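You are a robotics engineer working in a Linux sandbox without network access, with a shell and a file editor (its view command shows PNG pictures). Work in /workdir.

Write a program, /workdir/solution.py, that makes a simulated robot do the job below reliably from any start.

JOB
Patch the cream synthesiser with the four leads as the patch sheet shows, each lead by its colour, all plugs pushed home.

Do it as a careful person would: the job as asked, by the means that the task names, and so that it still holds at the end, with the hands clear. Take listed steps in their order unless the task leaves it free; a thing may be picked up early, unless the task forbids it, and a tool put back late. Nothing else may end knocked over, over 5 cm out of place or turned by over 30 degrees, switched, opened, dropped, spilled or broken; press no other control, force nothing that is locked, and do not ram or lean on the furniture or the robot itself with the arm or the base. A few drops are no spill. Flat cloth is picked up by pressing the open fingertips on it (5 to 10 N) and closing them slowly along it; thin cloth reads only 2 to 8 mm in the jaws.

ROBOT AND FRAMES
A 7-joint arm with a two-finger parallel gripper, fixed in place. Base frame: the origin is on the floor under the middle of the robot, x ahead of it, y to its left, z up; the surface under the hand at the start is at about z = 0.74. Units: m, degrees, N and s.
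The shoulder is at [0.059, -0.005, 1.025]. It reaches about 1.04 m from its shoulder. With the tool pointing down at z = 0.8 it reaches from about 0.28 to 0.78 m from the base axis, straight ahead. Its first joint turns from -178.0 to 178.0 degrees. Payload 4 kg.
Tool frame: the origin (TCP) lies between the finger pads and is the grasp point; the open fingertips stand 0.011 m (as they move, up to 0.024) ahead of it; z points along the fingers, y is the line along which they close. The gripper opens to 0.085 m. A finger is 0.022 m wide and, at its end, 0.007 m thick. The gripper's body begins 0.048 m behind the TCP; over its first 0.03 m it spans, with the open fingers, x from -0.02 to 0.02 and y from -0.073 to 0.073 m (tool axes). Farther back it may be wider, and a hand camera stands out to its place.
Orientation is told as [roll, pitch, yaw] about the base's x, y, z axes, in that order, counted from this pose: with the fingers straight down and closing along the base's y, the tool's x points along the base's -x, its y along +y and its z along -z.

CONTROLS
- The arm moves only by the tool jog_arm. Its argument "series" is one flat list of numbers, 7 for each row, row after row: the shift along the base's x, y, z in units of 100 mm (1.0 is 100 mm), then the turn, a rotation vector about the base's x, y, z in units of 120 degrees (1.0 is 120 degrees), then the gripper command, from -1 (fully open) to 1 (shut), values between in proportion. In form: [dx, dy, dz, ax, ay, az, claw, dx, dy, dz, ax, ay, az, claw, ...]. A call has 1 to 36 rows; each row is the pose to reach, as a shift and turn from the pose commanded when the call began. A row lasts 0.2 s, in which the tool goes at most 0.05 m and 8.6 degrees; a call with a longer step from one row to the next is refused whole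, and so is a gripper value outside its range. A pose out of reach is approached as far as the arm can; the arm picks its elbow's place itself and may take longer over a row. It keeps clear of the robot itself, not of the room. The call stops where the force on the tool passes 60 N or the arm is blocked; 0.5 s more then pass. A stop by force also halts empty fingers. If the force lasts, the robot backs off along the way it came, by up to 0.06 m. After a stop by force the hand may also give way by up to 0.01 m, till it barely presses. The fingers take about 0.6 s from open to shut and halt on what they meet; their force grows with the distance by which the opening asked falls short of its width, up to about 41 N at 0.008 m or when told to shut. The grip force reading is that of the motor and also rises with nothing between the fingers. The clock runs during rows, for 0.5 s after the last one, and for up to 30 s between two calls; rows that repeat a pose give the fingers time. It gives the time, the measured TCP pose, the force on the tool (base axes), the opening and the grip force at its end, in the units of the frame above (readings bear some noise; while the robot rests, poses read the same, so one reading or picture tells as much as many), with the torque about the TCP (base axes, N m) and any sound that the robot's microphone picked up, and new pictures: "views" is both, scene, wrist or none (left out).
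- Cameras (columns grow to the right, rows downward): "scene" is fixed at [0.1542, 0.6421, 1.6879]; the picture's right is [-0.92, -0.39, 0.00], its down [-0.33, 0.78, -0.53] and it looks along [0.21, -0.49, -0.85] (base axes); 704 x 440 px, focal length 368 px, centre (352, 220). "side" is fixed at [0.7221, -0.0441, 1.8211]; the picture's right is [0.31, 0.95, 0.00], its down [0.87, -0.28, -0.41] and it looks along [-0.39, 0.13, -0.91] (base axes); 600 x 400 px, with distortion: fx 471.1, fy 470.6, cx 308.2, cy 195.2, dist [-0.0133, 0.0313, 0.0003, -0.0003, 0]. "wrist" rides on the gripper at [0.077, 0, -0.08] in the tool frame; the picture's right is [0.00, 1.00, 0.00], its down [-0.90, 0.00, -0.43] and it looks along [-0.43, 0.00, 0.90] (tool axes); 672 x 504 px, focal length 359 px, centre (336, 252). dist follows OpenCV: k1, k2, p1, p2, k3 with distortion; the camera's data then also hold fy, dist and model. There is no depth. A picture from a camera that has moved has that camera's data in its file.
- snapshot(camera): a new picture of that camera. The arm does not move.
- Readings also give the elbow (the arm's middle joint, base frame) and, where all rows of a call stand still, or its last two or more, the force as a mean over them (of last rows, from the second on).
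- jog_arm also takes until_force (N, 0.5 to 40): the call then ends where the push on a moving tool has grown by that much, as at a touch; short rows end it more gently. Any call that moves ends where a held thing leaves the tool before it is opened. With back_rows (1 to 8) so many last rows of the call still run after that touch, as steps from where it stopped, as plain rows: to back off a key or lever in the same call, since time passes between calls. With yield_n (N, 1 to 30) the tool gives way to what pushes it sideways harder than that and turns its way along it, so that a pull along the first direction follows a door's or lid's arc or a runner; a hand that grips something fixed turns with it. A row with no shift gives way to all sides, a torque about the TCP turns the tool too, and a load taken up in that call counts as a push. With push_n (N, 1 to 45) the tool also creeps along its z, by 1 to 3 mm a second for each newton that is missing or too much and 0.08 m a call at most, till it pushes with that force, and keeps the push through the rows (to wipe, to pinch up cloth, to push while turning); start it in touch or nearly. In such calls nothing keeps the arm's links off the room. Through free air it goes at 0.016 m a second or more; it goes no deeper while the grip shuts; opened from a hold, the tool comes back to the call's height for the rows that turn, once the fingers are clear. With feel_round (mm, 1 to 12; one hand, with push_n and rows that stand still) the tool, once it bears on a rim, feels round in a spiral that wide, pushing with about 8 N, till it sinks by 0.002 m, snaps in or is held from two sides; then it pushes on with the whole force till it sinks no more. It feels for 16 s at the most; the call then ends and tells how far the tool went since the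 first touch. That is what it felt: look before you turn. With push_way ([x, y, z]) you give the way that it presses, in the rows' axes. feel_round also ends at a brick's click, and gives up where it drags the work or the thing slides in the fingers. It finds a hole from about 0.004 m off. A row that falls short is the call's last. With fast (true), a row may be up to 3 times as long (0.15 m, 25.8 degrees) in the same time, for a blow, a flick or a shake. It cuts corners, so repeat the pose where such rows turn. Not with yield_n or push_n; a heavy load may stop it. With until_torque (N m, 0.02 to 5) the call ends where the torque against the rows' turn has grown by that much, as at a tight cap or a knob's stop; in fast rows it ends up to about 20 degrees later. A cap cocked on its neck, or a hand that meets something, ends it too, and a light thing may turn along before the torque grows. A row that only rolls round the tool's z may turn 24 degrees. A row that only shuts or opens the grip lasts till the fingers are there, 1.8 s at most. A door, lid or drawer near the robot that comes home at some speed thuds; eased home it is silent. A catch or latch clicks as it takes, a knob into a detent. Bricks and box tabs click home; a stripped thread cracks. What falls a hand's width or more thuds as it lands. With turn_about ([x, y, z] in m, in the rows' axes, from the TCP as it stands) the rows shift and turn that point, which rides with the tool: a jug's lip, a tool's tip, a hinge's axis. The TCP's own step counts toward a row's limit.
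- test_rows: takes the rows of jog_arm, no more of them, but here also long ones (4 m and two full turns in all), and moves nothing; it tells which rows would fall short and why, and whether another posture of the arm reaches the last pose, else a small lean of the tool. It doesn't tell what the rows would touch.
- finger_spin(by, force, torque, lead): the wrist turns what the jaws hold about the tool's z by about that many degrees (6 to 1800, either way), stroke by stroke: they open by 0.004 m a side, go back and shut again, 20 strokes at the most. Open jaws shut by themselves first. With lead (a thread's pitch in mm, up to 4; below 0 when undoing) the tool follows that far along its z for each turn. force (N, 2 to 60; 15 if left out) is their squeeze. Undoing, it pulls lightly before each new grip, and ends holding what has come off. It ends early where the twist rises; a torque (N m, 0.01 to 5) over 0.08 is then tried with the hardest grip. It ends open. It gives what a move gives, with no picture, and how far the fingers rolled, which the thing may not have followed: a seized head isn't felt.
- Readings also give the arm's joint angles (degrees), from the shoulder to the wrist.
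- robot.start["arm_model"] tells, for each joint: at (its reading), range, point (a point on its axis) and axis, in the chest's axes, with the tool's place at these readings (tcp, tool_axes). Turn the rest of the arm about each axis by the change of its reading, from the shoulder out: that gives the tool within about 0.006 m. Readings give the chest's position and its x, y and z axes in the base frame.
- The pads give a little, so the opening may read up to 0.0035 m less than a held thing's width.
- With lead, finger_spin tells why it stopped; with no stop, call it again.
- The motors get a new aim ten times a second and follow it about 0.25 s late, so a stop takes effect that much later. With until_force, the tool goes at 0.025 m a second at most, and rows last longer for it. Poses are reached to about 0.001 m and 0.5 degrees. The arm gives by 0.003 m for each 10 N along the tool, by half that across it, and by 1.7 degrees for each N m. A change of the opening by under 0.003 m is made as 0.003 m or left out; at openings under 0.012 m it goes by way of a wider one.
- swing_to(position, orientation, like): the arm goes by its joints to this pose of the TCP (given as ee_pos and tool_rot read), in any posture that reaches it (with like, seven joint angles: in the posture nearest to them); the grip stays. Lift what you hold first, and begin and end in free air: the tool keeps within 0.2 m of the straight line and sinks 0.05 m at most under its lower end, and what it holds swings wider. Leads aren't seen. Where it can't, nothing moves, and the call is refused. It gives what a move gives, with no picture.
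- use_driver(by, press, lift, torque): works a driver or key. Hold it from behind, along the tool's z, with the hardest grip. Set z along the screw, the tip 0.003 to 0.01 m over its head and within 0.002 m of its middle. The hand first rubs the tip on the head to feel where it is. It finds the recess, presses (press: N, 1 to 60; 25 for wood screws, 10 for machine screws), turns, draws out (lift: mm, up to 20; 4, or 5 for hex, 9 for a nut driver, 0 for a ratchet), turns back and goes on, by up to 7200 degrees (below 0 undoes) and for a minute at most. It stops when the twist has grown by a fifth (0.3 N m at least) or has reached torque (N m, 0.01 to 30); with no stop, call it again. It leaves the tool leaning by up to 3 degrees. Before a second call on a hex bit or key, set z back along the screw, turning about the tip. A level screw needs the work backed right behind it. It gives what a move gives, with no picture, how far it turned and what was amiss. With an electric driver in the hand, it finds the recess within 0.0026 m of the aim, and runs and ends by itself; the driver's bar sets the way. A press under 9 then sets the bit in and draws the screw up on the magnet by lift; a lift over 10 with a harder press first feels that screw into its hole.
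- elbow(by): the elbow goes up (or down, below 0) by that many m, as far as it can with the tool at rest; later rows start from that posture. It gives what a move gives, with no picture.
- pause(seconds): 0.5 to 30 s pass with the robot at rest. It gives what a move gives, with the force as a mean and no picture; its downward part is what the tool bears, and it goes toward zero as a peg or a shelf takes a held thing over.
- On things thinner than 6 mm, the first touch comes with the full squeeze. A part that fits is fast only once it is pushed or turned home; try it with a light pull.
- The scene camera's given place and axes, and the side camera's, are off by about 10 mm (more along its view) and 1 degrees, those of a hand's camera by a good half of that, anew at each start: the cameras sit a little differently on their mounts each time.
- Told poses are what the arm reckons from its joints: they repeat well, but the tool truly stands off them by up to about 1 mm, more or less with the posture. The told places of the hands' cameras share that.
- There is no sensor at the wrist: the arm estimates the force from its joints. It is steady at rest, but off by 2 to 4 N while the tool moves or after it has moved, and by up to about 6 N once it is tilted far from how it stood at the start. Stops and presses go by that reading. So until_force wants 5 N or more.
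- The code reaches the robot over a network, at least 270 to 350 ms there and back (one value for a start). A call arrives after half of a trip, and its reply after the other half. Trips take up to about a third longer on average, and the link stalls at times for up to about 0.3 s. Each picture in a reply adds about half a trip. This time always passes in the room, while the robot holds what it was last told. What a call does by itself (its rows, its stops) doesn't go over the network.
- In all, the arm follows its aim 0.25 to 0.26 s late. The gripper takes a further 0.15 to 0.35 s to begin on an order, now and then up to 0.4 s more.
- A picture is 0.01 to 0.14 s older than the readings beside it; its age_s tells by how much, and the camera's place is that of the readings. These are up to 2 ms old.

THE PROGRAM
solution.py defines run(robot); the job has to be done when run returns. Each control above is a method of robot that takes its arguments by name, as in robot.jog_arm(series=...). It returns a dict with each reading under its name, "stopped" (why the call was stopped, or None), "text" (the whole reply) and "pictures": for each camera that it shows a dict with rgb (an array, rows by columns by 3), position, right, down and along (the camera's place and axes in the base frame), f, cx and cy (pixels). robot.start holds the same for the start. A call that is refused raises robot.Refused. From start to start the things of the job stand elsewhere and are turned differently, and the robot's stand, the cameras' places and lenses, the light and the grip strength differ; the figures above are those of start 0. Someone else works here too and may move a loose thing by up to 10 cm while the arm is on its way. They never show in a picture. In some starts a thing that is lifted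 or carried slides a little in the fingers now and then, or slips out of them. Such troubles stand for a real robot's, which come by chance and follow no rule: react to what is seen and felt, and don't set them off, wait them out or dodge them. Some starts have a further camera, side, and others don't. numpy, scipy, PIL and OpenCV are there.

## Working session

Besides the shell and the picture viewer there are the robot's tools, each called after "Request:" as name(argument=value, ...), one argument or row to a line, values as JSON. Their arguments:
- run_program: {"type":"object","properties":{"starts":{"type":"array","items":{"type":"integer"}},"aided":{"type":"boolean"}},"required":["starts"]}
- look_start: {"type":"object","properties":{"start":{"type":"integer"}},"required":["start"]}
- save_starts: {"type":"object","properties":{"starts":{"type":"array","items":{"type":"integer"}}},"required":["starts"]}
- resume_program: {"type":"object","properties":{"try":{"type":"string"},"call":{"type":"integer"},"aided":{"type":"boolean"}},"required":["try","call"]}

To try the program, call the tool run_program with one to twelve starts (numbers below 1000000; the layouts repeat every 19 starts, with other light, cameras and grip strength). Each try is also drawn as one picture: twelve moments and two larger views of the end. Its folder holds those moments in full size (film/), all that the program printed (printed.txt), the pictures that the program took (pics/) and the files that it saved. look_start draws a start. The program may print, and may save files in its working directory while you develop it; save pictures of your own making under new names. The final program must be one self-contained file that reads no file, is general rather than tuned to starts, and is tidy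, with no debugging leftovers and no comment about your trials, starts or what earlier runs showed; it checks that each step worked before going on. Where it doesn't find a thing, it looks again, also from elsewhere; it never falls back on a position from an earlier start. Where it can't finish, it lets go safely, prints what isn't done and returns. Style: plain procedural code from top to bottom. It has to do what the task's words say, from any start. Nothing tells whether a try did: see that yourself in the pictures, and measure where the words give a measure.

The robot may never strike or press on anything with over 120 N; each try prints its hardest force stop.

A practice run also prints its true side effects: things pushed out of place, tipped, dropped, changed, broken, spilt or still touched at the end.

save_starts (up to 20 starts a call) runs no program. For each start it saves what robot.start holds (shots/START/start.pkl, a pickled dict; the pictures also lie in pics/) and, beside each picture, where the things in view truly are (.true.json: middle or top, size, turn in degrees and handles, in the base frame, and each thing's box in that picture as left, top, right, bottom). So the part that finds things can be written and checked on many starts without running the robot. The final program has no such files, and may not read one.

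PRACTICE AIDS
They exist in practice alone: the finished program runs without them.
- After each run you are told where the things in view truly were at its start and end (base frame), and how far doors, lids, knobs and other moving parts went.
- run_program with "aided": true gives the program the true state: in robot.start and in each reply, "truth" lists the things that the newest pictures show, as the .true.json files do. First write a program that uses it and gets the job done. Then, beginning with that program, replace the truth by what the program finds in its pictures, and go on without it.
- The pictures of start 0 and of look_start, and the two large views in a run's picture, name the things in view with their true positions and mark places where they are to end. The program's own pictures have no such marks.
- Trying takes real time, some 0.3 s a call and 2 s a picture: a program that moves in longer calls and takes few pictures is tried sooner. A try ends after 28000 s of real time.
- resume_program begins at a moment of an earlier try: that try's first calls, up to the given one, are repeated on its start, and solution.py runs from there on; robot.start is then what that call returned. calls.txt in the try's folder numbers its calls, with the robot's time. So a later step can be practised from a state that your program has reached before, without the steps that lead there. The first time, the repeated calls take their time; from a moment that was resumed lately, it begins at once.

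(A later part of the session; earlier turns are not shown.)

```bash
cd /workdir; cat src/h_plug.py src/i_survey.py
```

```text
# ---------------------------------------------------------------- finding plugs

def ramp(value, low, high):
    return np.clip((value - low) / (high - low), 0, 1)


def colour_map(pic, colour):
    """How surely each pixel shows a lead of this colour, judged against the colour of the table."""
    if colour not in pic:
        rgb = blur(pic["rgb"].astype(np.float32), 0.6)
        a, b = np.moveaxis(chroma(rgb) - W.wood, -1, 0)
        if colour == "red":
            sure = ramp(a - 0.5 * b, 0.3, 0.65)
        elif colour == "yellow":
            sure = ramp(b - 0.7 * abs(a + 0.05), 0.12, 0.45)
        elif colour == "green":
            sure = ramp(-a - 0.5 * np.maximum(b - 0.3, 0), 0.15, 0.42) * ramp(b - 0.6 * a, 0.0, 0.2)
        else:
            sure = ramp(-a - b, 0.55, 0.95) * ramp(-a, 0.12, 0.28)
        sure = (sure * ramp(rgb.max(2), 12, 30)).astype(np.float32)
        pic[colour] = cv2.morphologyEx(sure, cv2.MORPH_CLOSE, cv2.getStructuringElement(cv2.MORPH_ELLIPSE, (5, 5)))
    return pic[colour]


def cable_map(pic, colour):
    """How surely each pixel shows a thin cable of this colour, judged against what lies round it."""
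    rgb, ground = blur(pic["rgb"].astype(np.float32), 0.7), cv2.medianBlur(pic["rgb"], 25)
    tint, ink = chroma(rgb) - chroma(ground), unit(INKS[colour])
    sure = ramp(tint @ ink - 0.7 * abs(tint @ [ink[1], -ink[0]]), 0.04, 0.2) * ramp(rgb.max(2), 15, 40)
    if colour == "blue":
        sure *= (rgb[..., 0] < 0.9 * ground[..., 0]) | (ground[..., 0] < 70)
    return np.where(unhidden(pic) > 0, blur(sure, 1.0), UNSEEN).astype(np.float32)


def unhidden(pic):
    """1 where the fingers don't hide the picture."""
    if "unhidden" not in pic:
        mask = np.ones(pic["rgb"].shape[:2], np.float32)
        points = np.r_[finger_points(pic["gap"]), box_points((-0.016, 0.016), (-0.04, 0.04), (-0.043, -0.031), 0.01)]
        for side in (-1, 1):
            half = points[side * points[:, 1] >= pic["gap"] / 2 - 1e-6]
            pixels = project(pic, half @ pic["tool"].T + pic["tcp"]).astype(np.int32)
            cv2.fillConvexPoly(mask, cv2.convexHull(pixels), 0.0)
        pic["unhidden"] = cv2.erode(mask, np.ones((5, 5)))
    return pic["unhidden"]


def shades(pic, sigma):
    if sigma not in pic:
        pic[sigma] = blur(np.log(pic["rgb"].astype(np.float32) + 30), sigma)
    return pic[sigma]


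def colour_outline():
    """Points on a plug's coloured outline: way from the tip, to the side, round the rim; normal; weight."""
    rows = []
    for side in (-1, 1):
        rows += [(way, side * BARREL_RADIUS, 0, 0, side, 1) for way in np.linspace(PIN + 0.002, BARREL_END - 0.002, 8)]
        rows += [(PIN, side * BARREL_RADIUS * np.cos(a), BARREL_RADIUS * np.sin(a), 1, 0, 1.3) for a in (0.6, 0.8, 0.95)]
        rows += [(BARREL_END, side * 0.0062, -0.003, -1, 0, 0.7)]
        rows += [(way, side * r, 0, 0, side, 0.7) for way, r in ((0.065, 0.0043), (0.069, 0.0034), (0.073, 0.0026))]
    return np.array(rows).T


def edge_strokes():
    """Short strokes on a plug's edges: way from the tip, radius, angle from the camera; then their changes."""
    rows = []
    for first, last, count in (((0.004, 0.003), (0.025, 0.003), 8), ((0.031, 0.00685), (0.059, 0.00625), 10),
                               ((0.064, 0.0043), (0.0725, 0.0032), 5)):
        slope = (last[1] - first[1]) / (last[0] - first[0])
        rows += [(way, radius, angle, 0.001, 0.001 * slope, 0)
                 for way, radius in np.linspace(first, last, count) for angle in (-1.52, 1.52)]
    for way, radius, angles in ((0.0002, 0.0018, (0.15, 0.5, 0.8)), (0.001, 0.00245, (0.8, 1.0, 1.2)),
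                                (PIN, 0.00695, (0.12, 0.36, 0.6, 0.85, 1.1)), (0.0615, 0.0062, (0.15, 0.45, 0.75, 1.0)),
                                (BARREL_END, 0.0045, (0.25, 0.75)), (PLUG_LENGTH, 0.003, (0.3, 0.8, 1.15))):
        rows += [(way, radius, side * angle, 0, 0, 0.1) for angle in angles for side in (-1, 1)]
    return np.array(rows).T


OUTLINE, STROKES = colour_outline(), edge_strokes()


def units(rows):
    return rows / (np.linalg.norm(rows, axis=-1, keepdims=True) + 1e-9)


def colour_score(pics, colour, tips, axes, reach):
    """For rows of plug poses: how well the colour ends within reach of the outline, in the mean over the pictures."""
    way, aside, around, forth, out, weight = OUTLINE[..., None]
    core = np.c_[[0.005, 0.013, 0.036, 0.046, 0.056, 0.066, 0.071]]
    total, seen = 0.0, 0.0
    for pic in pics:
        colours, clear = colour_map(pic, colour), unhidden(pic)
        sight = units(tips - MIDDLE * axes - camera_pose(pic)[0])
        side = units(np.cross(axes, sight))
        ahead, rim = np.cross(sight, side), np.cross(side, axes)
        rim *= np.sign((rim * ahead).sum(1, keepdims=True))
        points = tips[:, None] - way * axes[:, None] + aside * side[:, None] + around * rim[:, None]
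        normals = reach * (forth * ahead[:, None] + out * side[:, None])
        inner, outer = project(pic, points - normals), project(pic, points + normals)
        shown = sample(clear, inner) * weight.T
        middle = project(pic, tips[:, None] - core * axes[:, None])
        wrong = (abs(sample(colours, middle) - (core.T > PIN)) * sample(clear, middle)).sum(1)
        total += ((sample(colours, inner) - sample(colours, outer)) * shown).sum(1) - 1.5 * wrong
        seen += np.maximum(shown.sum(1), 0.6 * weight.sum())
    return total / seen


def edge_score(pics, tips, axes, sigma, hidden=0.0):
    """For rows of plug poses: how well the pictures, blurred by sigma, show edges along the strokes not hidden."""
    strokes, total, seen = STROKES[:, STROKES[0] >= hidden, None], 0.0, 0.0
    for pic in pics:
        side = units(np.cross(axes, camera_pose(pic)[0] - tips))[:, None]
        toward = np.cross(side, axes[:, None])
        at, on = (project(pic, tips[:, None] - way * axes[:, None] + r * (np.cos(a) * toward + np.sin(a) * side))
                  for way, r, a in (strokes[:3], strokes[:3] + strokes[3:]))
        across = 1.15 * sigma * units((on - at)[..., ::-1] * [1, -1])
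        step = np.linalg.norm(sample(shades(pic, sigma), at + across) - sample(shades(pic, sigma), at - across), axis=-1)
        shown = sample(unhidden(pic), at)
        total += (step / (step + 0.25) * shown).sum(1)
        seen += np.maximum(shown.sum(1), 0.6 * shown.shape[1])
    return total / seen


def plug_score(pics, colour, tips, axes, sigma=0.7):
    return edge_score(pics, tips, axes, sigma) + 0.3 * colour_score(pics, colour, tips, axes, 0.0017 * sigma)


def plug_at(colour, middle, axis, quality=0.0):
    return SimpleNamespace(colour=colour, middle=middle, axis=axis, tip=middle + MIDDLE * axis, quality=quality)


def plug_frame(axis, side=None):
    """Axes x along the plug, y level or else toward the given side, and z across both."""
    side = np.cross(UP, axis) + [1e-9, 0, 0] if side is None else side
    side = unit(side - axis * (side @ axis))
    return np.c_[axis, side, np.cross(axis, side)]


def varied(plug, frame, rows):
    """Tips and axes for rows of three shifts and two leans of a plug, along the axes of the frame."""
    axes = units(plug.axis + rows[:, 3:] @ frame[:, 1:].T)
    return plug.middle + rows[:, :3] @ frame.T + MIDDLE * axes, axes


def climb(score, plug, spread, rounds, side=None):
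    """Improve a plug's pose by rounds of sampling that close in on the best score(tips, axes)."""
    rng, frame = np.random.default_rng(0), plug_frame(plug.axis, side)
    x, scatter = np.zeros(5), np.eye(5)
    for _ in range(rounds):
        rows = x + rng.normal(size=(160, 5)) @ np.linalg.cholesky(scatter + 1e-6 * np.eye(5)).T
        best = rows[np.argsort(-score(*varied(plug, frame, rows * spread)))[:16]]
        x, scatter = best.mean(0), 0.4 * scatter + 0.6 * (best - x).T @ (best - x) / len(best)
    tips, axes = varied(plug, frame, x[None] * spread)
    return plug_at(plug.colour, tips[0] - MIDDLE * axes[0], axes[0], score(tips, axes)[0])


def refine_plug(pics, plug):
    """Fit a loose plug finely; one that comes out a little inside what it lies on is raised."""
    plug = climb(lambda *poses: plug_score(pics, plug.colour, *poses), plug, [0.002, 0.002, 0.003, 0.05, 0.2], 16)
    ends = [(plug.tip - way * plug.axis, r) for way, r in ((0, PIN_RADIUS), (PIN, BARREL_RADIUS), (BARREL_END, BARREL_RADIUS))]
    sunk = max(support(end) + r * np.hypot(*plug.axis[:2]) - end[2] for end, r in ends)
    return plug_at(plug.colour, plug.middle + sunk * (0 < sunk < 0.004) * UP, plug.axis, plug.quality)


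def cover(pic, mask, a, b, radius):
    """Zero a rod between two points in a picture-sized mask."""
    ends = project(pic, np.array([a, b])).round().astype(int).clip(-5000, 5000)
    depth = max(((a + b) / 2 - camera_pose(pic)[0]) @ pic["along"], 0.05)
    cv2.line(mask, ends[0].tolist(), ends[1].tolist(), 0.0, int(2 * radius * pic["f"] / depth) + 2)


def thick_spots(pic, colour):
    """Pixels where the colour is as wide as a plug's barrel, the clearest first; seated plugs are left out."""
    colours = colour_map(pic, colour) * unhidden(pic)
    for socket in W.seated:
        cover(pic, colours, socket_point(socket), socket_point(socket) + 0.04 * UP, 0.009)
    width = 0.014 * pic["f"] / (camera_pose(pic)[0][2] - W.table)
    thick = blur(colours, 0.35 * width) - blur(colours, 1.5 * width)
    spots = []
    while len(spots) < 6 and thick.max() > 0.17:
        spots.append(cv2.minMaxLoc(thick)[3])
        cv2.circle(thick, spots[-1], int(1.5 * width), 0.0, -1)
    return spots


def plug_on_ray(pics, colour, pic, pixel):
    """The plug that fits the pictures best among those whose barrel one of them shows at this pixel, or None."""
    heights, yaws, pitches = (k.reshape(-1, 1) for k in np.meshgrid(
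        W.table + BARREL_RADIUS + np.r_[0:0.1:0.0097], np.radians(np.r_[0:360:20]), np.radians([20, 0, -20, -45, -70])))
    middles = on_level(pic, [pixel], heights)
    axes = np.c_[np.cos(pitches) * np.cos(yaws), np.cos(pitches) * np.sin(yaws), np.sin(pitches)]
    k = np.argmax(colour_score(pics, colour, middles + MIDDLE * axes, axes, 0.0035) - 0.05 * abs(pitches[:, 0]))
    rough = [climb(lambda *poses: colour_score(pics, colour, *poses, 0.002), plug_at(colour, middles[k], axis),
                   [0.004, 0.003, 0.005, 0.2, 0.25], 7) for axis in (axes[k], -axes[k])]
    enough = max(0.3, max(plug.quality for plug in rough) - 0.2)
    return max((refine_plug(pics, plug) for plug in rough if plug.quality > enough),
               key=lambda plug: plug.quality, default=None)


def find_plugs(pics, colour):
    """The loose plugs of one colour that the pictures show, the surest first."""
    plugs = []
    for pic in pics:
        for pixel in thick_spots(pic, colour):
            unexplained = np.ones(pic["rgb"].shape[:2], np.float32)
            for plug in plugs:
                cover(pic, unexplained, plug.tip - 0.034 * plug.axis, plug.tip - 0.068 * plug.axis, 0.007)
            plug = plug_on_ray(pics, colour, pic, pixel) if unexplained[pixel[::-1]] else None
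            known = [other.middle for other in plugs] + [socket_point(s) + h * UP for s in W.seated for h in (0.016, 0.03)]
            if (plug is not None and plug.quality > 0.63 and plug.middle[2] > support(plug.middle)
                    and plug.tip[2] > (W.synth[2] if off_synth(plug.tip) < -0.004 else W.table) - 0.004
                    and all(np.linalg.norm(plug.middle - place) > 0.011 for place in known)):
                plug.pics = pics
                plugs.append(plug)
    return sorted(plugs, key=lambda plug: -plug.quality)[:2]


def measure_hold(pic, hold):
    """How the held plug sits in the tool's frame, or None if it isn't seen.

    It may have slid far, but it takes clear edges to depart from the given hold.
    """
    pics, R = [dict(pic, unhidden=np.ones(pic["rgb"].shape[:2], np.float32))], pic["tool"]
    before = plug_at(hold.colour, pic["tcp"] + R @ hold.middle, R @ hold.axis)
    doubt = 0.003 if hold.quality else 0.005

    def score(tips, axes):
        change = ((tips - before.tip) ** 2).sum(1) + ((0.03 * (axes - before.axis)) ** 2).sum(1)
        return plug_score(pics, hold.colour, tips, axes) - 0.055 * change / (change + doubt**2)

    rows = np.stack(np.meshgrid(np.r_[-0.02:0.021:0.00125], 0, np.r_[-0.009:0.01:0.003], 0, np.r_[-0.48:0.5:0.08]), -1)
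    tips, axes = varied(before, plug_frame(before.axis, R[:, 1]), rows.reshape(-1, 5))
    rough = np.argsort(-plug_score(pics, hold.colour, tips, axes, 1.6))[[0, 3, 12]]
    starts = [before] + [plug_at(hold.colour, tips[k] - MIDDLE * axes[k], axes[k]) for k in rough]
    plug = max((climb(score, start, [0.0015, 0.0006, 0.002, 0.006, 0.06], 16, R[:, 1]) for start in starts),
               key=lambda plug: plug.quality)
    trace('hold', plug.quality, R.T @ (plug.tip - pic["tcp"]), np.degrees(np.arcsin(plug.axis @ R[:, 2])))
    hold = plug_at(hold.colour, R.T @ (plug.middle - pic["tcp"]), R.T @ plug.axis, plug.quality)
    barrel = hold.tip - np.c_[np.r_[PIN + 0.003:BARREL_END:0.002]] * hold.axis
    between_pads = ((abs(barrel[:, 0]) < 0.0135) & (barrel[:, 2] < 0.027)).any()
    return hold if hold.quality > 0.53 and between_pads else None


def find_slid(pic, plug):
    """A plug that lies between the loosened fingers, where it may have slid far along them; or None."""
    rows = np.stack(np.meshgrid(np.r_[-0.06:0.03:0.0015], np.r_[-0.009:0.01:0.003], 0, np.r_[-0.56:0.57:0.07], 0), -1)
    tips, axes = varied(plug, plug_frame(plug.axis), rows.reshape(-1, 5))
    k = np.argmax(plug_score([pic], plug.colour, tips, axes, 1.6))
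    plug = climb(lambda *poses: plug_score([pic], plug.colour, *poses),
                 plug_at(plug.colour, tips[k] - MIDDLE * axes[k], axes[k]), [0.0015, 0.001, 0.0003, 0.03, 0.01], 8)
    return plug if plug.quality > 0.4 else None


def standing_height(pics, socket):
    """How far the plug in a socket stands proud of home, and how well such a plug fits the pictures."""
    shifts = np.stack(np.meshgrid(*[np.r_[-0.001:0.0011:0.0005]] * 2, np.r_[-0.002:0.02:0.0005]), -1).reshape(-1, 3)
    tips, axes = socket_point(socket) + shifts + (NUT - PIN) * UP, np.tile(-UP, (len(shifts), 1))
    score = edge_score(pics, tips, axes, 0.7, PIN)
    return shifts[score.argmax(), 2], score.max()


def trace_cable(pics, colour, start, direction, length):
    """The course of a cable that leaves start in this direction, and how surely each picture shows its points."""
    maps = [cable_map(pic, colour) for pic in pics]
    rng, courses, directions, costs = np.random.default_rng(0), start[None, None], direction[None], np.zeros(1)

    def seen(points):
        return np.array([sample(image, project(pic, points[None]), UNSEEN)[0] for pic, image in zip(pics, maps)])

    for _ in range(int(length / CABLE_STEP)):
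        parent = np.arange(20000) % len(courses)
        onward = units(directions[parent] + rng.normal(size=(len(parent), 3)) * rng.choice([0.1, 0.4], (len(parent), 1)))
        points = courses[parent, -1] + CABLE_STEP * onward
        doubt, height = -np.log(0.1 + seen(points)), points[:, 2] - support(points)
        cost = (costs[parent] + 0.5 * (doubt.max(0) + doubt.mean(0)) + 2.5 * (1 - (onward * directions[parent]).sum(1))
                + 3 * height + 300 * np.maximum(0, -height))
        order = np.argsort(cost)
        places = np.rint(np.c_[points / 0.003, onward / 0.6])[order] @ rng.random(6)
        best = order[np.sort(np.unique(places, return_index=True)[1])[:1200]]
        courses = np.concatenate([courses[parent[best]], points[best, None]], 1)
        doubled_back = np.linalg.norm(courses[:, :-5] - courses[:, -1:], axis=2).min(1, initial=1.0) < 0.02
        directions, costs = onward[best], cost[best] + 1.5 * doubled_back
    return courses[costs.argmin()], seen(courses[costs.argmin()])


def wood_colour(pic):
    """The colour of the table, from a band round the synthesiser."""
    u, v = np.meshgrid(np.r_[-0.3:0.3:0.005], np.r_[-0.16:0.12:0.005])
    band = (abs(u) > 0.22) | (v < -0.13)
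    pixels = project(pic, synth_point(u, v, -SYNTH_HEIGHT))
    return np.median(chroma(sample(blur(pic["rgb"], 1), pixels))[band & in_picture(pic, pixels)], 0)


# ---------------------------------------------------------------- looking round

def map_table(pic):
    """From a picture of the whole table: where it is bare, and where coloured heaps lie on it."""
    rgb = sample(blur(pic["rgb"], 1) * unhidden(pic)[..., None], project(pic, MAP + W.table * UP))
    u, v = synth_uv(MAP)
    round_synth = (abs(u) < 0.24) & (abs(v) < 0.16)
    off_wood, light = np.linalg.norm(chroma(rgb) - W.wood, axis=-1), rgb[..., 0]
    wood = (off_wood < 0.18) & (light > 0.62 * np.median(light[round_synth & (off_wood < 0.1)]))
    wood = widen(1 - widen(1 - wood.astype(np.uint8), 0.004), 0.004)
    W.bare = 1 - widen(1 - widen(wood, 0.016), 0.016)
    heap = (off_wood > 0.25) & (np.linalg.norm(chroma(rgb), axis=-1) > 0.5) & (W.bare == 0) & ~round_synth
    W.clutter = 0.09 * widen(1 - widen(1 - heap.astype(np.uint8), 0.016), 0.024)


def map_cables(pics):
    """Note where leads lie on the table or the panel, as far as all the pictures show it."""
    points = MAP + (support(MAP) + 0.002)[..., None] * UP
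    pixels = [project(pic, points) for pic in pics]
    shown = np.min([sample(unhidden(pic), at) for pic, at in zip(pics, pixels)], 0) > 0.5
    for colour in COLOURS:
        marks = [(sample(colour_map(pic, colour), at) > 0.6).astype(np.uint8) for pic, at in zip(pics, pixels)]
        agreed = np.max(marks, 0) & np.min([widen(mark, 0.002) for mark in marks], 0)
        W.cables[colour][shown] = agreed[shown]


def overview(place=(0.54, 0.13)):
    return look_at(np.r_[place, W.table], 0.63, [slanted(np.pi, 6)], np.radians([0, -20, 20]))


def close_views(place, distance=0.25):
    """Two pictures of a place from different sides."""
    directions = [slanted(azimuth, 20) for azimuth in np.radians(np.r_[0:360:45])] + [-UP]
    first = look_at(place, distance, directions)
    if first is None:
        return []
    sight = unit(place - np.array(first["position"]))
    second = look_at(place, distance, [d for d in directions + [slanted(a, 35) for a in np.r_[0:6.2:0.785]]
                                       if d @ sight < np.cos(np.radians(26))])
    return [first] if second is None else [first, second]


def map_courses(pics):
    """Note where the leads that stand in the panel run, in the synthesiser's frame, and where their loose ends are."""
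    for colour in set(W.seated.values()):
        traces = [trace_cable(pics, colour, anchor, UP, CABLE_LENGTH) for anchor in anchors(colour)]
        points = np.concatenate([course[sure.min(0) > 0.15] for course, sure in traces])
        W.courses[colour] = (*synth_uv(points), points[:, 2] - W.synth[2])
        if len(traces) == 1 and len(pics) == 3 and traces[0][1].min(0)[-10:].mean() > 0.4:
            W.last_seen[colour] = traces[0][0][-1]


def look_over():
    """Look at the whole panel from three sides, to see where it stands and how high the leads reach."""
    update_room()
    target, tops, pics = synth_point(0, 0.01, 0.04), W.synth[3] + np.radians([90, 70, 110, -90, -70, -110]), []
    bearing = np.arctan2(target[1], target[0])
    for side in (-1, 0, 1) if W.p[1] < W.synth[1] else (1, 0, -1):
        for azimuth, distance in ((85, 0.48), (110, 0.45), (110, 0.38)):
            azimuths = bearing + np.radians((side * azimuth or 180) + np.array([-10, 10]))
            slants = (22, 27) if side else (26, 33)
            pic = look_at(target, distance, [slanted(a, slant) for a in azimuths for slant in slants], tops)
            if pic is not None:
                pics.append(pic)
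                break
    if pics:
        follow_synth(pics)
    if len(pics) >= 2:
        map_courses(pics)
    W.views = pics
    update_room()
    trace('wires', len(pics), {c: round(float(v[2].max(initial=0)), 3) for c, v in W.courses.items()})


def likely_places(colour):
    """Places to look for a lead's plugs: where they were last, then what wider looks suggest, then all over."""
    if colour in W.last_seen:
        yield W.last_seen[colour]
    for centre in ((0.54, 0.13), (0.5, -0.1), (0.5, 0.4)):
        pic = overview(centre)
        for pixel in [] if pic is None else thick_spots(pic, colour)[:3]:
            place = on_level(pic, pixel, W.table + BARREL_RADIUS)
            if support(on_level(pic, pixel, W.synth[2])) > W.table:
                place = on_level(pic, pixel, W.synth[2] + BARREL_RADIUS)
            if W.room.fixed[cell(place)] < W.synth[2] + 0.05 and np.linalg.norm(place[:2]) < 0.9:
                yield place
    for u, v in ((0.27, 0), (0, -0.15), (-0.27, 0), (0, 0.12), (0.45, 0), (-0.45, 0)):
        yield synth_point(u, v, -0.04)


def survey(colour):
    """Find the loose plugs of a lead and what lies round them. Gives the plugs of that lead."""
    for place in likely_places(colour):
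        for _ in range(2):
            update_room()
            pics = close_views(place)
            if pics and follow_synth(pics):
                update_room()
            plugs = find_plugs(pics, colour) if pics else []
            if not plugs:
                break
            place = np.mean([p.middle for p in plugs if np.linalg.norm(p.middle - plugs[0].middle) < 0.1], 0)
            if all(sample(unhidden(pic), project(pic, plugs[0].tip - np.c_[[0.02, 0.08]] * plugs[0].axis)[None]).min()
                   for pic in pics):
                break
        if plugs:
            W.last_seen[colour] = place
            W.loose = plugs + [p for other in COLOURS if other != colour and free_sockets(other)
                               for p in find_plugs(pics, other)]
            map_cables(pics)
            return plugs
    return []


def feel_panel():
    """Touch the panel between its sockets with the shut fingers, which gives its height and the table's."""
    set_fingers(0.0)
    R = np.array([turn(yaw * UP) @ TOOL_DOWN for yaw in np.radians(np.r_[0:360:30])])
    q = postures(np.tile(synth_point(0, -0.02, 0.024 + 0.04), (len(R), 1)), R)[1]
    if len(q) and travel(q[np.argmin(strain(q) + effort(q, W.q))]):
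        felt = touch_down(0.025, step=0.005) or touch_down(0.03)
        if felt and abs(W.p[2] - 0.024 - W.synth[2]) < 0.012:
            W.synth[2] = W.p[2] - 0.024
            W.table = W.synth[2] - SYNTH_HEIGHT
        jog(0.1 * UP)
    set_fingers(OPENING)


def locate_synth():
    """Find the synthesiser from high above. Gives the picture, or None."""
    for centre in ((0.54, 0.13), (0.5, -0.05), (0.5, 0.3), (0.62, 0.13)):
        pic = overview(centre)
        fit, pose = (0, None) if pic is None else search_synth(pic)
        if fit > 0.4:
            W.synth = pose
            return pic
    return None


def measure_synth():
    """Look at the holes from all round, to measure the synthesiser's place and the camera's mount."""
    pics, W.mount = [], np.zeros(6)
    rounds = ([(0, 20, 0.26), (70, 40, 0.2), (140, 15, 0.24), (0, 42, 0.18), (-70, 40, 0.2), (-140, 15, 0.24)],
              [(35, 25, 0.22), (105, 25, 0.28), (-35, 25, 0.22), (-105, 25, 0.28)])
    for views in rounds:
        for azimuth, slant, distance in views:
            side = W.synth[3] + np.radians(90 + azimuth)
            pic = look_at(synth_point(0, -0.02), distance, [slanted(side, slant)], side + np.radians([0, -15, 15]))
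            pics += [] if pic is None else [pic]
        if pics and calibrate(pics):
            W.print = panel_print(pics, 0)
            return True
    return False


def inspect():
    """Look at the standing plugs from low down. Forgets those that are gone, and gives those that stand proud."""
    pics = []
    for slants, distance in (((45, 52), 0.33), ((35, 40), 0.3)):
        for u, side in ((0.04, -30), (0, -90), (-0.04, -150), (-0.04, 170), (0.04, 10)) if len(pics) < 3 else ():
            directions = [slanted(W.synth[3] + np.radians(side + k), slant) for k in (-15, 0, 15) for slant in slants]
            pic = look_at(synth_point(u, -0.02, 0.02), distance, directions)
            pics += [] if pic is None else [pic]
    if not pics:
        return list(W.unsnapped)
    follow_synth(pics)
    trace('inspect', len(pics), [(s, *np.round(standing_height(pics, s), 4)) for s in W.seated])
    proud = []
    for socket, colour in list(W.seated.items()):
        height, fit = standing_height(pics, socket)
        del W.seated[socket]
        if fit < 0.48 and sum(socket in find_holes(pic, 0.002, 0.003) for pic in pics) >= min(2, len(pics)):
            continue
        W.seated[socket] = colour
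        if fit > 0.48 and height > 0.0035 or socket in W.unsnapped and (fit < 0.48 or height > 0.0015):
            proud.append(socket)
    return proud


def find_patch():
    """Look at the sheet till it has been read."""
    target = synth_point(0, 0.28, 0.07)
    for aside, distance in ((0, 0.48), (0, 0.45), (0.15, 0.5), (-0.15, 0.5), (0, 0.38)):
        front = W.synth[3] - np.pi / 2
        pic = look_at(target + aside * heading(W.synth[3]), distance, [slanted(front, slant) for slant in (26, 32)],
                      front + np.radians([180, 160, 200]))
        if pic is not None:
            pose = search_sheet(pic)
            patch = read_sheet(pic, pose)
            if patch:
                W.sheet, W.patch = pose, patch
                return True
            if np.linalg.norm(pose[:3] - target) < 0.25:
                target = pose[:3]
    return False
```

```bash
cd /workdir; cat src/j_plan.py src/l_main.py src/z_debug.py
```

```text
# ---------------------------------------------------------------- planning grips

def grip(tilt_deg, flip=False, roll_deg=0, way=MIDDLE, depth=0.0055, opening=OPENING):
    """A grip in the plug's frame, so far from its tip: the fingers lean toward the tip and reach past the axis."""
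    tilt, roll = np.radians([tilt_deg, roll_deg])
    R = turn([roll, 0, 0]) @ turn([0, -tilt, 0]) @ np.diag([-1.0, 1.0, -1.0] if flip else [1.0, -1.0, -1.0])
    p = turn([roll, 0, 0]) @ [-way, 0, 0.011 * abs(np.sin(tilt)) - depth] - 0.024 * R[:, 2]
    cost = (OPENING - opening) * 100 + abs(roll_deg) / 300 + np.interp(depth, [0.0025, 0.0055, 0.009], [1.0, 0.1, 0.0])
    return SimpleNamespace(p=p, R=R, back=turn([roll, 0, 0]) @ UP, opening=opening, cost=cost,
                           kind=(tilt_deg, flip, roll_deg, way), on_cable=False)


def grips_of(tilts, flips, rolls, ways, cost):
    grips = [grip(tilt, flip, roll, way, depth, opening) for tilt in tilts for flip in flips for roll in rolls
             for way in ways for depth in (0.009, 0.0055, 0.0025) for opening in (OPENING, 0.02)]
    for g in grips:
        g.cost += cost(g.kind[0], g.kind[3])
    return grips


# A plug can be stood upright only if the fingers lean far. To lay it somewhere else any grip will do,
# but only from one on its barrel with the camera toward its tip can the hand lean over without letting go.
PLUGGING_GRIPS = grips_of((40, 46, 50, 55, 60, 66), [False],
                          (0, 10, -10, 25, -25, 45, -45, 70, -70, 100, -100, 140, -140, 180),
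                          [MIDDLE], lambda tilt, way: abs(tilt - 57) / 20)
LEANING_GRIPS = grips_of(range(-45, 46, 15), [False], (0, 10, -10, 25, -25, 45, -45, 70, -70), (MIDDLE, 0.037),
                         lambda tilt, way: abs(tilt - 20) / 120 + (MIDDLE - way) * 50)
MOVING_GRIPS = grips_of(range(-45, 61, 15), (False, True), (0, 10, -10, 30, -30, 60, -60), (MIDDLE, 0.036, 0.017),
                        lambda tilt, way: abs(tilt) / 90 + (MIDDLE - way) * 50)


def cable_grips(plug, length):
    """Grips from above on the cable behind a plug; level is the same grip once the plug lies on the table."""
    course, sure = trace_cable(plug.pics + W.views, plug.colour, plug.tip - PLUG_LENGTH * plug.axis, -plug.axis, length)
    sure = np.sort(sure, 0)[-2:].min(0)
    frame, flat, grips = plug_frame(plug.axis), plug_frame(unit(plug.axis * [1, 1, 0] + 1e-6)), []
    for k in range(2, len(course) - 1):
        if sure[k] < 0.4 or sure[:k].mean() < 0.4:
            continue
        along = plug_frame(unit((course[k - 1] - course[k + 1]) * [1, 1, 0] + 1e-6))
        p = np.r_[course[k, :2], max(course[k, 2] - 0.01, support(course[k]) + 0.002) + 0.024]
        for flip in (False, True):
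            R = along @ grip(0, flip).R
            level = SimpleNamespace(p=flat.T @ (p - plug.tip) * [1, 1, 0] + 0.02 * UP, R=flat.T @ R)
            grips.append(SimpleNamespace(p=frame.T @ (p - plug.tip), R=frame.T @ R, back=frame.T @ UP, opening=OPENING,
                                         cost=0.05 * abs(k - 5), kind=(k, flip), on_cable=True, level=level))
    return grips


def grip_poses(grips, tip, axis):
    frame = plug_frame(axis)
    return np.array([g.p for g in grips]) @ frame.T + tip, frame @ np.array([g.R for g in grips])


def cable_cost(p, R, opening, cables):
    """For rows of tool poses: a cost for cables under the fingertips or between them."""
    points = np.concatenate([finger_points(gap) for gap in (opening, 0.019)])
    placed = points[points[:, 2] > 0.01] @ R.transpose(0, 2, 1) + p[:, None]
    low = ramp(W.room.fixed[cell(placed)] - placed[..., 2], -0.011, -0.007)
    return 3.0 * (low * (cables[cell(placed)] > 0)).max(1)


def retry_cost(p, R):
    """For rows of tool poses: a cost for being near grips that were tried in vain."""
    return sum(2.0 * (np.linalg.norm(p - at, axis=1) < 0.02) * ((R * axes).sum((1, 2)) > 2.9) for at, axes in W.tried)


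def cables_beside(plug, on_cable):
    """The map of all leads without the part that is to be gripped."""
    own = np.full(MAP.shape[:2], on_cable, np.float32)
    raise_bar(own, plug.tip - 0.03 * plug.axis, plug.tip - 0.075 * plug.axis, 0.014, 1)
    return np.max([W.cables[c] * (own == 0 if c == plug.colour else 1) for c in COLOURS], 0)


def rate_grips(grips, plug):
    """The grips that the hand and the arm can take on a plug, as (cost, grip, posture over it)."""
    if not grips:
        return []
    p, R = grip_poses(grips, plug.tip, plug.axis)
    cost, cables = np.array([g.cost for g in grips]) + retry_cost(p, R), cables_beside(plug, grips[0].on_cable)
    for opening in {g.opening for g in grips}:
        rows = np.flatnonzero([g.opening == opening for g in grips])
        cost[rows] += np.where(hand_room(p[rows], R[rows], opening) > FLOOR_GAP, 0, np.inf)
        rows = rows[np.isfinite(cost[rows])]
        cost[rows] += cable_cost(p[rows], R[rows], opening, cables)
        cost[rows] += np.where(hand_room(p[rows], R[rows], opening + 0.004) > 0, 0, 0.7)
    best_of_kind = {grips[k].kind: k for k in np.argsort(-cost) if np.isfinite(cost[k])}
    free = np.array(sorted(best_of_kind.values(), key=lambda k: cost[k])[:70], int)
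    row, q = postures(p[free], R[free])
    row = free[row]
    over, reached = inverse(p[row] + HOVER * UP, R[row], q, rounds=8, ease=False)
    good = reached & (arm_room(q) > 0) & (abs(over - q).max(1) < 0.6)
    cost = cost[row] + (strain(q) + strain(over)) / 2 + effort(over, W.q) / 5 + 8 * sinking(W.room.wires, p[row], R[row])
    return sorted([(cost[k], grips[row[k]], over[k]) for k in np.flatnonzero(good)], key=lambda option: option[0])


def hold_of(g, colour):
    """A gripped plug in the tool's frame."""
    return plug_at(colour, -g.R.T @ g.p - MIDDLE * g.R[0], g.R[0])


def upright(hold, azimuth):
    """The tool's axes when the held plug points down and the wrist leans toward the azimuth."""
    lean = unit(hold.axis * hold.axis[2] - UP)
    return (np.c_[-UP, heading(azimuth), np.cross(-UP, heading(azimuth))]
            @ np.c_[hold.axis, lean, np.cross(hold.axis, lean)].T)


def rate_pluggings(hold, socket, start):
    """The ways to push a held plug into a socket, as (cost, posture over the socket)."""
    azimuths = np.radians(np.r_[0:360:15])
    R = np.array([upright(hold, azimuth) for azimuth in azimuths])
    p = socket_point(socket) - PIN * UP - R @ hold.tip
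    palm = height_over(W.room.palm, PALM, p, R)
    free = np.flatnonzero(hand_room(p, R, OPENING + 0.004) > 0)
    row, q = postures(p[free], R[free])
    row = free[row]
    over, reached = inverse(p[row] + (PIN + AIM_HEIGHT) * UP, R[row], q, rounds=8, ease=False)
    away, left = inverse(p[row] - 0.04 * R[row, :, 2] + 0.03 * UP, R[row], q, rounds=8, ease=False)
    good = reached & left & (arm_room(q) > 0.005) & (np.maximum(abs(over - q), abs(away - q)).max(1) < 0.6)
    cost = 30 * np.maximum(0, 0.02 - palm) + 12 * sinking(W.room.wires, p, R, PALM)
    for anchor in anchors(hold.colour):
        cost += 0.6 * ramp(-R[:, :, 2] @ unit((anchor - socket_point(socket)) * [1, 1, 0] + 1e-6), 0.1, 0.55)
    cost += sum(3 * ramp(R[:, :, 2] @ lean, 0.6, 0.9) for at, lean in W.trapped if at == socket)
    cost = cost[row] + strain(q) + strain(over) + effort(over, start)
    return sorted([(cost[k], over[k]) for k in np.flatnonzero(good)], key=lambda option: option[0])


def nearest_socket(plug):
    return min(free_sockets(plug.colour), key=lambda socket: np.linalg.norm(socket_point(socket) - plug.middle))


def plan_plugging(plug):
    """Ways to take a loose plug straight to its socket."""
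    socket = nearest_socket(plug)
    return [SimpleNamespace(cost=cost + more / 2, plug=plug, grip=g, q=q, there=None, socket=socket)
            for cost, g, q in rate_grips(PLUGGING_GRIPS, plug)[:8]
            for more, _ in rate_pluggings(hold_of(g, plug.colour), socket, q)[:1]]


def resting_places(plug, least_way):
    """Poses on the bare table or the panel in which the hand could lean over a plug, as (cost, tip, axis).

    With a least way the plug is to be left there: it has to go that far, and it would spring back from a turn.
    """
    floor = MAP + support(MAP)[..., None] * UP
    on_panel = (off_synth(MAP) < 0) & (least_way == 0)
    taken = (W.room.fingers > floor[..., 2] + 0.002) | (((W.bare == 0) | (off_synth(MAP) < 0.004)) & ~on_panel)
    taken = taken.astype(np.uint8)
    others = np.max([W.cables[colour] for colour in COLOURS if colour != plug.colour], 0)
    shut = widen(taken, 0.03) | widen(others, 0.024)
    middles = floor[::10, ::10][shut[::10, ::10] == 0] + BARREL_RADIUS * UP
    middles, axes = np.repeat(middles, 24, 0), np.tile([heading(a) for a in np.radians(np.r_[0:360:15])], (len(middles), 1))
    tips, way = middles + MIDDLE * axes, np.linalg.norm(middles - plug.middle, axis=1)
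    cost = 4 * way + 25 * np.maximum(0, least_way - way)
    cost += (1.2 if least_way else 0.6) * np.arccos(np.clip(axes @ plug.axis, -1, 1))
    cost += 0.3 * widen(W.cables[plug.colour], 0.02)[cell(middles)] + 3 * widen(taken, 0.012)[cell(tips)]
    cost += 0.3 * widen(taken, 0.05)[cell(middles)] + 0.5 * on_panel[cell(middles)]
    cost += 30 * np.maximum(0, 0.08 - slack(plug.colour, tips - PLUG_LENGTH * axes))
    g = grip(55)
    frames = np.stack([axes, np.cross(UP, axes), np.tile(UP, (len(axes), 1))], 2)
    p, R = tips + frames @ g.p, frames @ g.R
    reach, cost = np.linalg.norm(p - 0.31 * R[:, :, 2] - W.arm.points[1], axis=1), cost + retry_cost(p, R)
    order = np.array([k for k in np.argsort(cost) if 0.33 < reach[k] < 0.68][:2500], int)
    order = order[hand_room(p[order] + 0.002 * UP, R[order], 0.04) > 0][:400]
    cost[order] += 0.8 * (hand_room(p[order] + 0.002 * UP - 0.02 * axes[order], R[order], OPENING) < 0)  # it may slide back
    order = order[np.argsort(cost[order])][:150]
    row, q = postures(p[order], R[order])
    row, best = order[row], {}
    total = cost[row] + strain(q) / 2 + 9 * (arm_room(q) < 0.01) + 8 * sinking(W.room.wires, p[row], R[row])
    for k in np.argsort(total):
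        best.setdefault(row[k], (total[k], tips[row[k]], axes[row[k]]))
    return list(best.values())[:40]


def poses_at(g, places):
    return [np.concatenate(k) for k in zip(*(grip_poses([g], tip, axis) for _, tip, axis in places))]


def plan_moving(plug, grips, lean):
    """Ways to lay a plug in a better place and, if asked, to lean the hand over there and take it to its socket."""
    options, plans, socket, more = rate_grips(grips, plug), [], None, 0.0
    places = resting_places(plug, 0 if lean else 0.07 + 0.02 * W.moves[plug.colour]) if options else []
    if places and lean:
        socket = nearest_socket(plug)
        more = min([cost for cost, _ in rate_pluggings(hold_of(grip(55), plug.colour), socket, options[0][2])] + [np.inf])
    for cost, g, q in options[:8] if places and more < np.inf else []:
        p, R = poses_at(g.level if g.on_cable else grip(*g.kind[:2], 0, g.kind[3]), places)
        row, there = postures(p + HOVER * UP, R)
        down, reached = inverse(p[row], R[row], there, rounds=8, ease=False)
        good = reached & (hand_room(p[row], R[row], OPENING) > 0) & (arm_room(down) > 0)
        total = cost + more / 2 + np.array([places[k][0] for k in row]) + strain(there) / 2 + effort(there, q) / 2
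        if lean:
            p, R = poses_at(grip(55), places)
            leant, reached = inverse(p[row], R[row], down, rounds=20, ease=False)
            good &= reached & (leant[:, 5] * down[:, 5] > 0.06) & (arm_room(leant) > 0)
            total += strain(leant) / 2 + np.maximum(0, abs(leant - down).max(1) - 1.0)
        plans += [SimpleNamespace(cost=total[k], plug=plug, grip=g, q=q, there=there[k], socket=socket, hoist=False)
                  for k in np.flatnonzero(good)]
    return plans


def plan_hoisting(plug):
    """Ways to grip a plug's cable wherever it is free, to hoist the plug by it, and to lower it farther out."""
    plans = []
    for cost, g, q in rate_grips(cable_grips(plug, 0.3), plug)[:12]:
        (p,), (R,) = grip_poses([g], plug.tip, plug.axis)
        low = level_grid(np.r_[p[:2], W.table + 0.04], 0.14, 0.14, 0.02).reshape(-1, 3)
        low = low[(hand_room(low, np.tile(R, (len(low), 1, 1)), OPENING) > 0) & (off_synth(low) > 0.04)]
        tops = (low[:, None] + np.c_[np.r_[0.08:0.23:0.02]] * UP).reshape(-1, 3)
        tops = tops[slack(plug.colour, tops - 0.02 * UP) > g.kind[0] * CABLE_STEP - 0.01]
        total = cost + 10 * (0.35 + W.table - tops[:, 2] - np.minimum(off_synth(tops), 0.08))
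        total += 3 * np.linalg.norm((tops - p)[:, :2], axis=1)
        best = np.argsort(total)[:20]
        there, reached = inverse(tops[best], R, np.tile(q, (len(best), 1)), ease=False) if len(best) else (best, best)
        plans += [SimpleNamespace(cost=total[best[k]], plug=plug, grip=g, q=q, there=there[k], socket=None, hoist=True)
                  for k in np.flatnonzero(reached)]
    return plans


def plan_next(plugs):
    """The best next step for a lead, or None. A plug close by the synthesiser goes first, lest it be pushed closer."""
    best = None
    for surcharge, planner in ((0.0, plan_plugging),
                               (0.5, lambda plug: plan_moving(plug, LEANING_GRIPS, True)),
                               (3.5, lambda plug: plan_moving(plug, MOVING_GRIPS, False)),
                               (4.5, lambda plug: plan_moving(plug, cable_grips(plug, 0.13), False)),
                               (5.5, plan_hoisting)):
        for plug in plugs if best is None or best.cost > surcharge + 1.5 else []:
            update_room([other for other in W.loose if other is not plug], plug.colour)
            for plan in planner(plug):
                plan.cost += surcharge + sum(ramp(-abs(off_synth(other.middle)), -0.09, -0.04)
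                                             for other in plugs if other is not plug)
                best = plan if best is None or plan.cost < best.cost else best
    return best


# ---------------------------------------------------------------- the job

def begin(robot):
    W.robot, W.snapped, W.opening = robot, False, OPENING
    W.table, W.mount, W.synth, W.sheet, W.hold, W.lay = 0.74, np.zeros(6), None, None, None, []
    W.seated, W.unsnapped, W.courses, W.last_seen, W.loose, W.tried = {}, set(), {}, {}, [], []
    W.trapped, W.views = [], []
    W.moves = {colour: 0 for colour in COLOURS}
    W.cables = {colour: np.zeros(MAP.shape[:2], np.uint8) for colour in COLOURS}
    W.clutter = np.where(MAP[..., 0] > 0.62, 0.28, 0.08)
    read_arm(robot.start)
    note(robot.start)
    update_room()
    glide(np.r_[W.p[:2], max(W.p[2], 1.1)])


def get_to_know_the_table():
    """Find the synthesiser, read the sheet and map the table. Gives what went wrong, or None."""
    whole = locate_synth()
    if whole is None:
        return "the synthesiser wasn't found"
    W.wood = wood_colour(whole)
    if not find_patch():
        return "the patch sheet couldn't be read"
    for _ in range(3):
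        map_table(whole)
        update_room()
        feel_panel()
        measured = W.synth if measure_synth() else None
        whole = locate_synth() or whole
        if measured is not None and apart(W.synth, measured) < 0.015:
            break
    else:
        return "the synthesiser's sockets couldn't be measured"
    W.synth = measured
    map_table(whole)
    map_cables([whole])
    for colour in COLOURS:
        spots = [on_level(whole, pixel, W.table) for pixel in thick_spots(whole, colour)]
        spots = [spot for spot in spots if W.bare[cell(spot)]][:2]
        if spots:
            W.last_seen[colour] = np.mean([s for s in spots if np.linalg.norm(s - spots[0]) < 0.1], 0)
    trace('known', W.synth, W.mount, W.patch, W.last_seen)
    return None


def patch_lead(colour):
    """Work on a lead till both its plugs are in, or nothing more can be done for it now."""
    for _ in range(6):
        if not free_sockets(colour):
            return
        plugs = survey(colour)
        trace('survey', colour, [(p.middle, p.axis.round(2), round(p.quality, 2)) for p in plugs])
        plan = plan_next(plugs)
        if plan is None:
            trace('NOPLAN')
            return
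        trace('plan', plan.cost, plan.grip.kind, plan.grip.opening, plan.there is not None, plan.socket, np.degrees(plan.q).round())
        carry_out(plan)
        look_over()


def patch_all():
    """Patch the leads, the nearest first, then check them and do over what is amiss. Gives what is left undone."""
    order = sorted(COLOURS, key=lambda c: off_synth(W.last_seen[c]) if c in W.last_seen else 1.0)
    for _ in range(4):
        for colour in order:
            patch_lead(colour)
        proud = inspect()
        if not proud and len(W.seated) == 2 * len(COLOURS):
            return []
        for socket in proud:
            push_again(socket)
            look_over()
    return ([f"a {colour} plug isn't in its socket" for colour in COLOURS for _ in free_sockets(colour)]
            + [f"a {W.seated[socket]} plug isn't pushed home" for socket in inspect()])


def run(robot):
    begin(robot)
    trouble = get_to_know_the_table()
    undone = [trouble] if trouble else patch_all()
    overview()
    print("Not done: " + "; ".join(undone) if undone else "All four leads are patched.")


# DEBUG
import pickle, traceback, os
np.set_printoptions(suppress=True, precision=4, linewidth=250)
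LOG = []; SW = []
class Spy:
    def __init__(s, robot):
        s.r = robot; s.start = robot.start; s.Refused = robot.Refused; s.n = 0; s.t = 0; s.truth = None
    def __getattr__(s, name):
        def call(**k):
            try: r = getattr(s.r, name)(**k)
            except s.Refused as e:
                trace('REFUSED', name, e); raise
            s.n += 1; s.t = r.get('time_s', s.t)
            if r.get('truth') and r.get('pictures'): s.truth = r['truth']
            if name == 'snapshot': LOG.append(dict(n=s.n, tcp=W.p, tool=W.R, gap=W.gap, q=W.q, truth=r.get('truth'), W=state()))
            if name == 'swing_to': SW.append(np.linalg.norm(r['force']))
            if any('reach' in x for x in r): trace('SHORT', name, [x for x in r if 'reach' in x])
            if 'heard' in r['text'] or (r.get('stopped') and 'until_force' not in k): trace('TEXT', r.get('stopped'), r['text'].partition('heard')[2][:80])
            return r
        return call
def state():
    import copy
    return copy.deepcopy({k: v for k, v in vars(W).items() if k in ('table', 'mount', 'synth', 'sheet', 'seated', 'wood', 'patch', 'last_seen', 'hold', 'unsnapped', 'courses', 'moves')})
def dump(name):
    pickle.dump({k: v for k, v in vars(W).items() if k not in ('robot', 'room')}, open(name, 'wb'))
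def trace(tag, *a, pic=False):
    if pic: W.robot.snapshot(camera='wrist')
    with open('trace.txt', 'a') as f: print(W.robot.n, round(W.robot.t), tag, *[round(x, 4) if isinstance(x, float) else x for x in a], file=f)
    if tag == 'survey':
        import gzip
        d = {k: v for k, v in vars(W).items() if k not in ('robot', 'room', 'views')}
        d['loose'] = [SimpleNamespace(**{k: v for k, v in vars(p).items() if k != 'pics'}) for p in W.loose]
        pickle.dump(d, gzip.open('W%03d.pkl.gz' % W.robot.n, 'wb', 1))
_run = run
def run(robot):
    try: _run(Spy(robot))
    except Exception:
        trace('CRASH', traceback.format_exc()); print('CRASH')
    trace('swingforce', np.round(np.sort(SW)[-5:], 1))
    pickle.dump(LOG, open('log.pkl', 'wb'))
```

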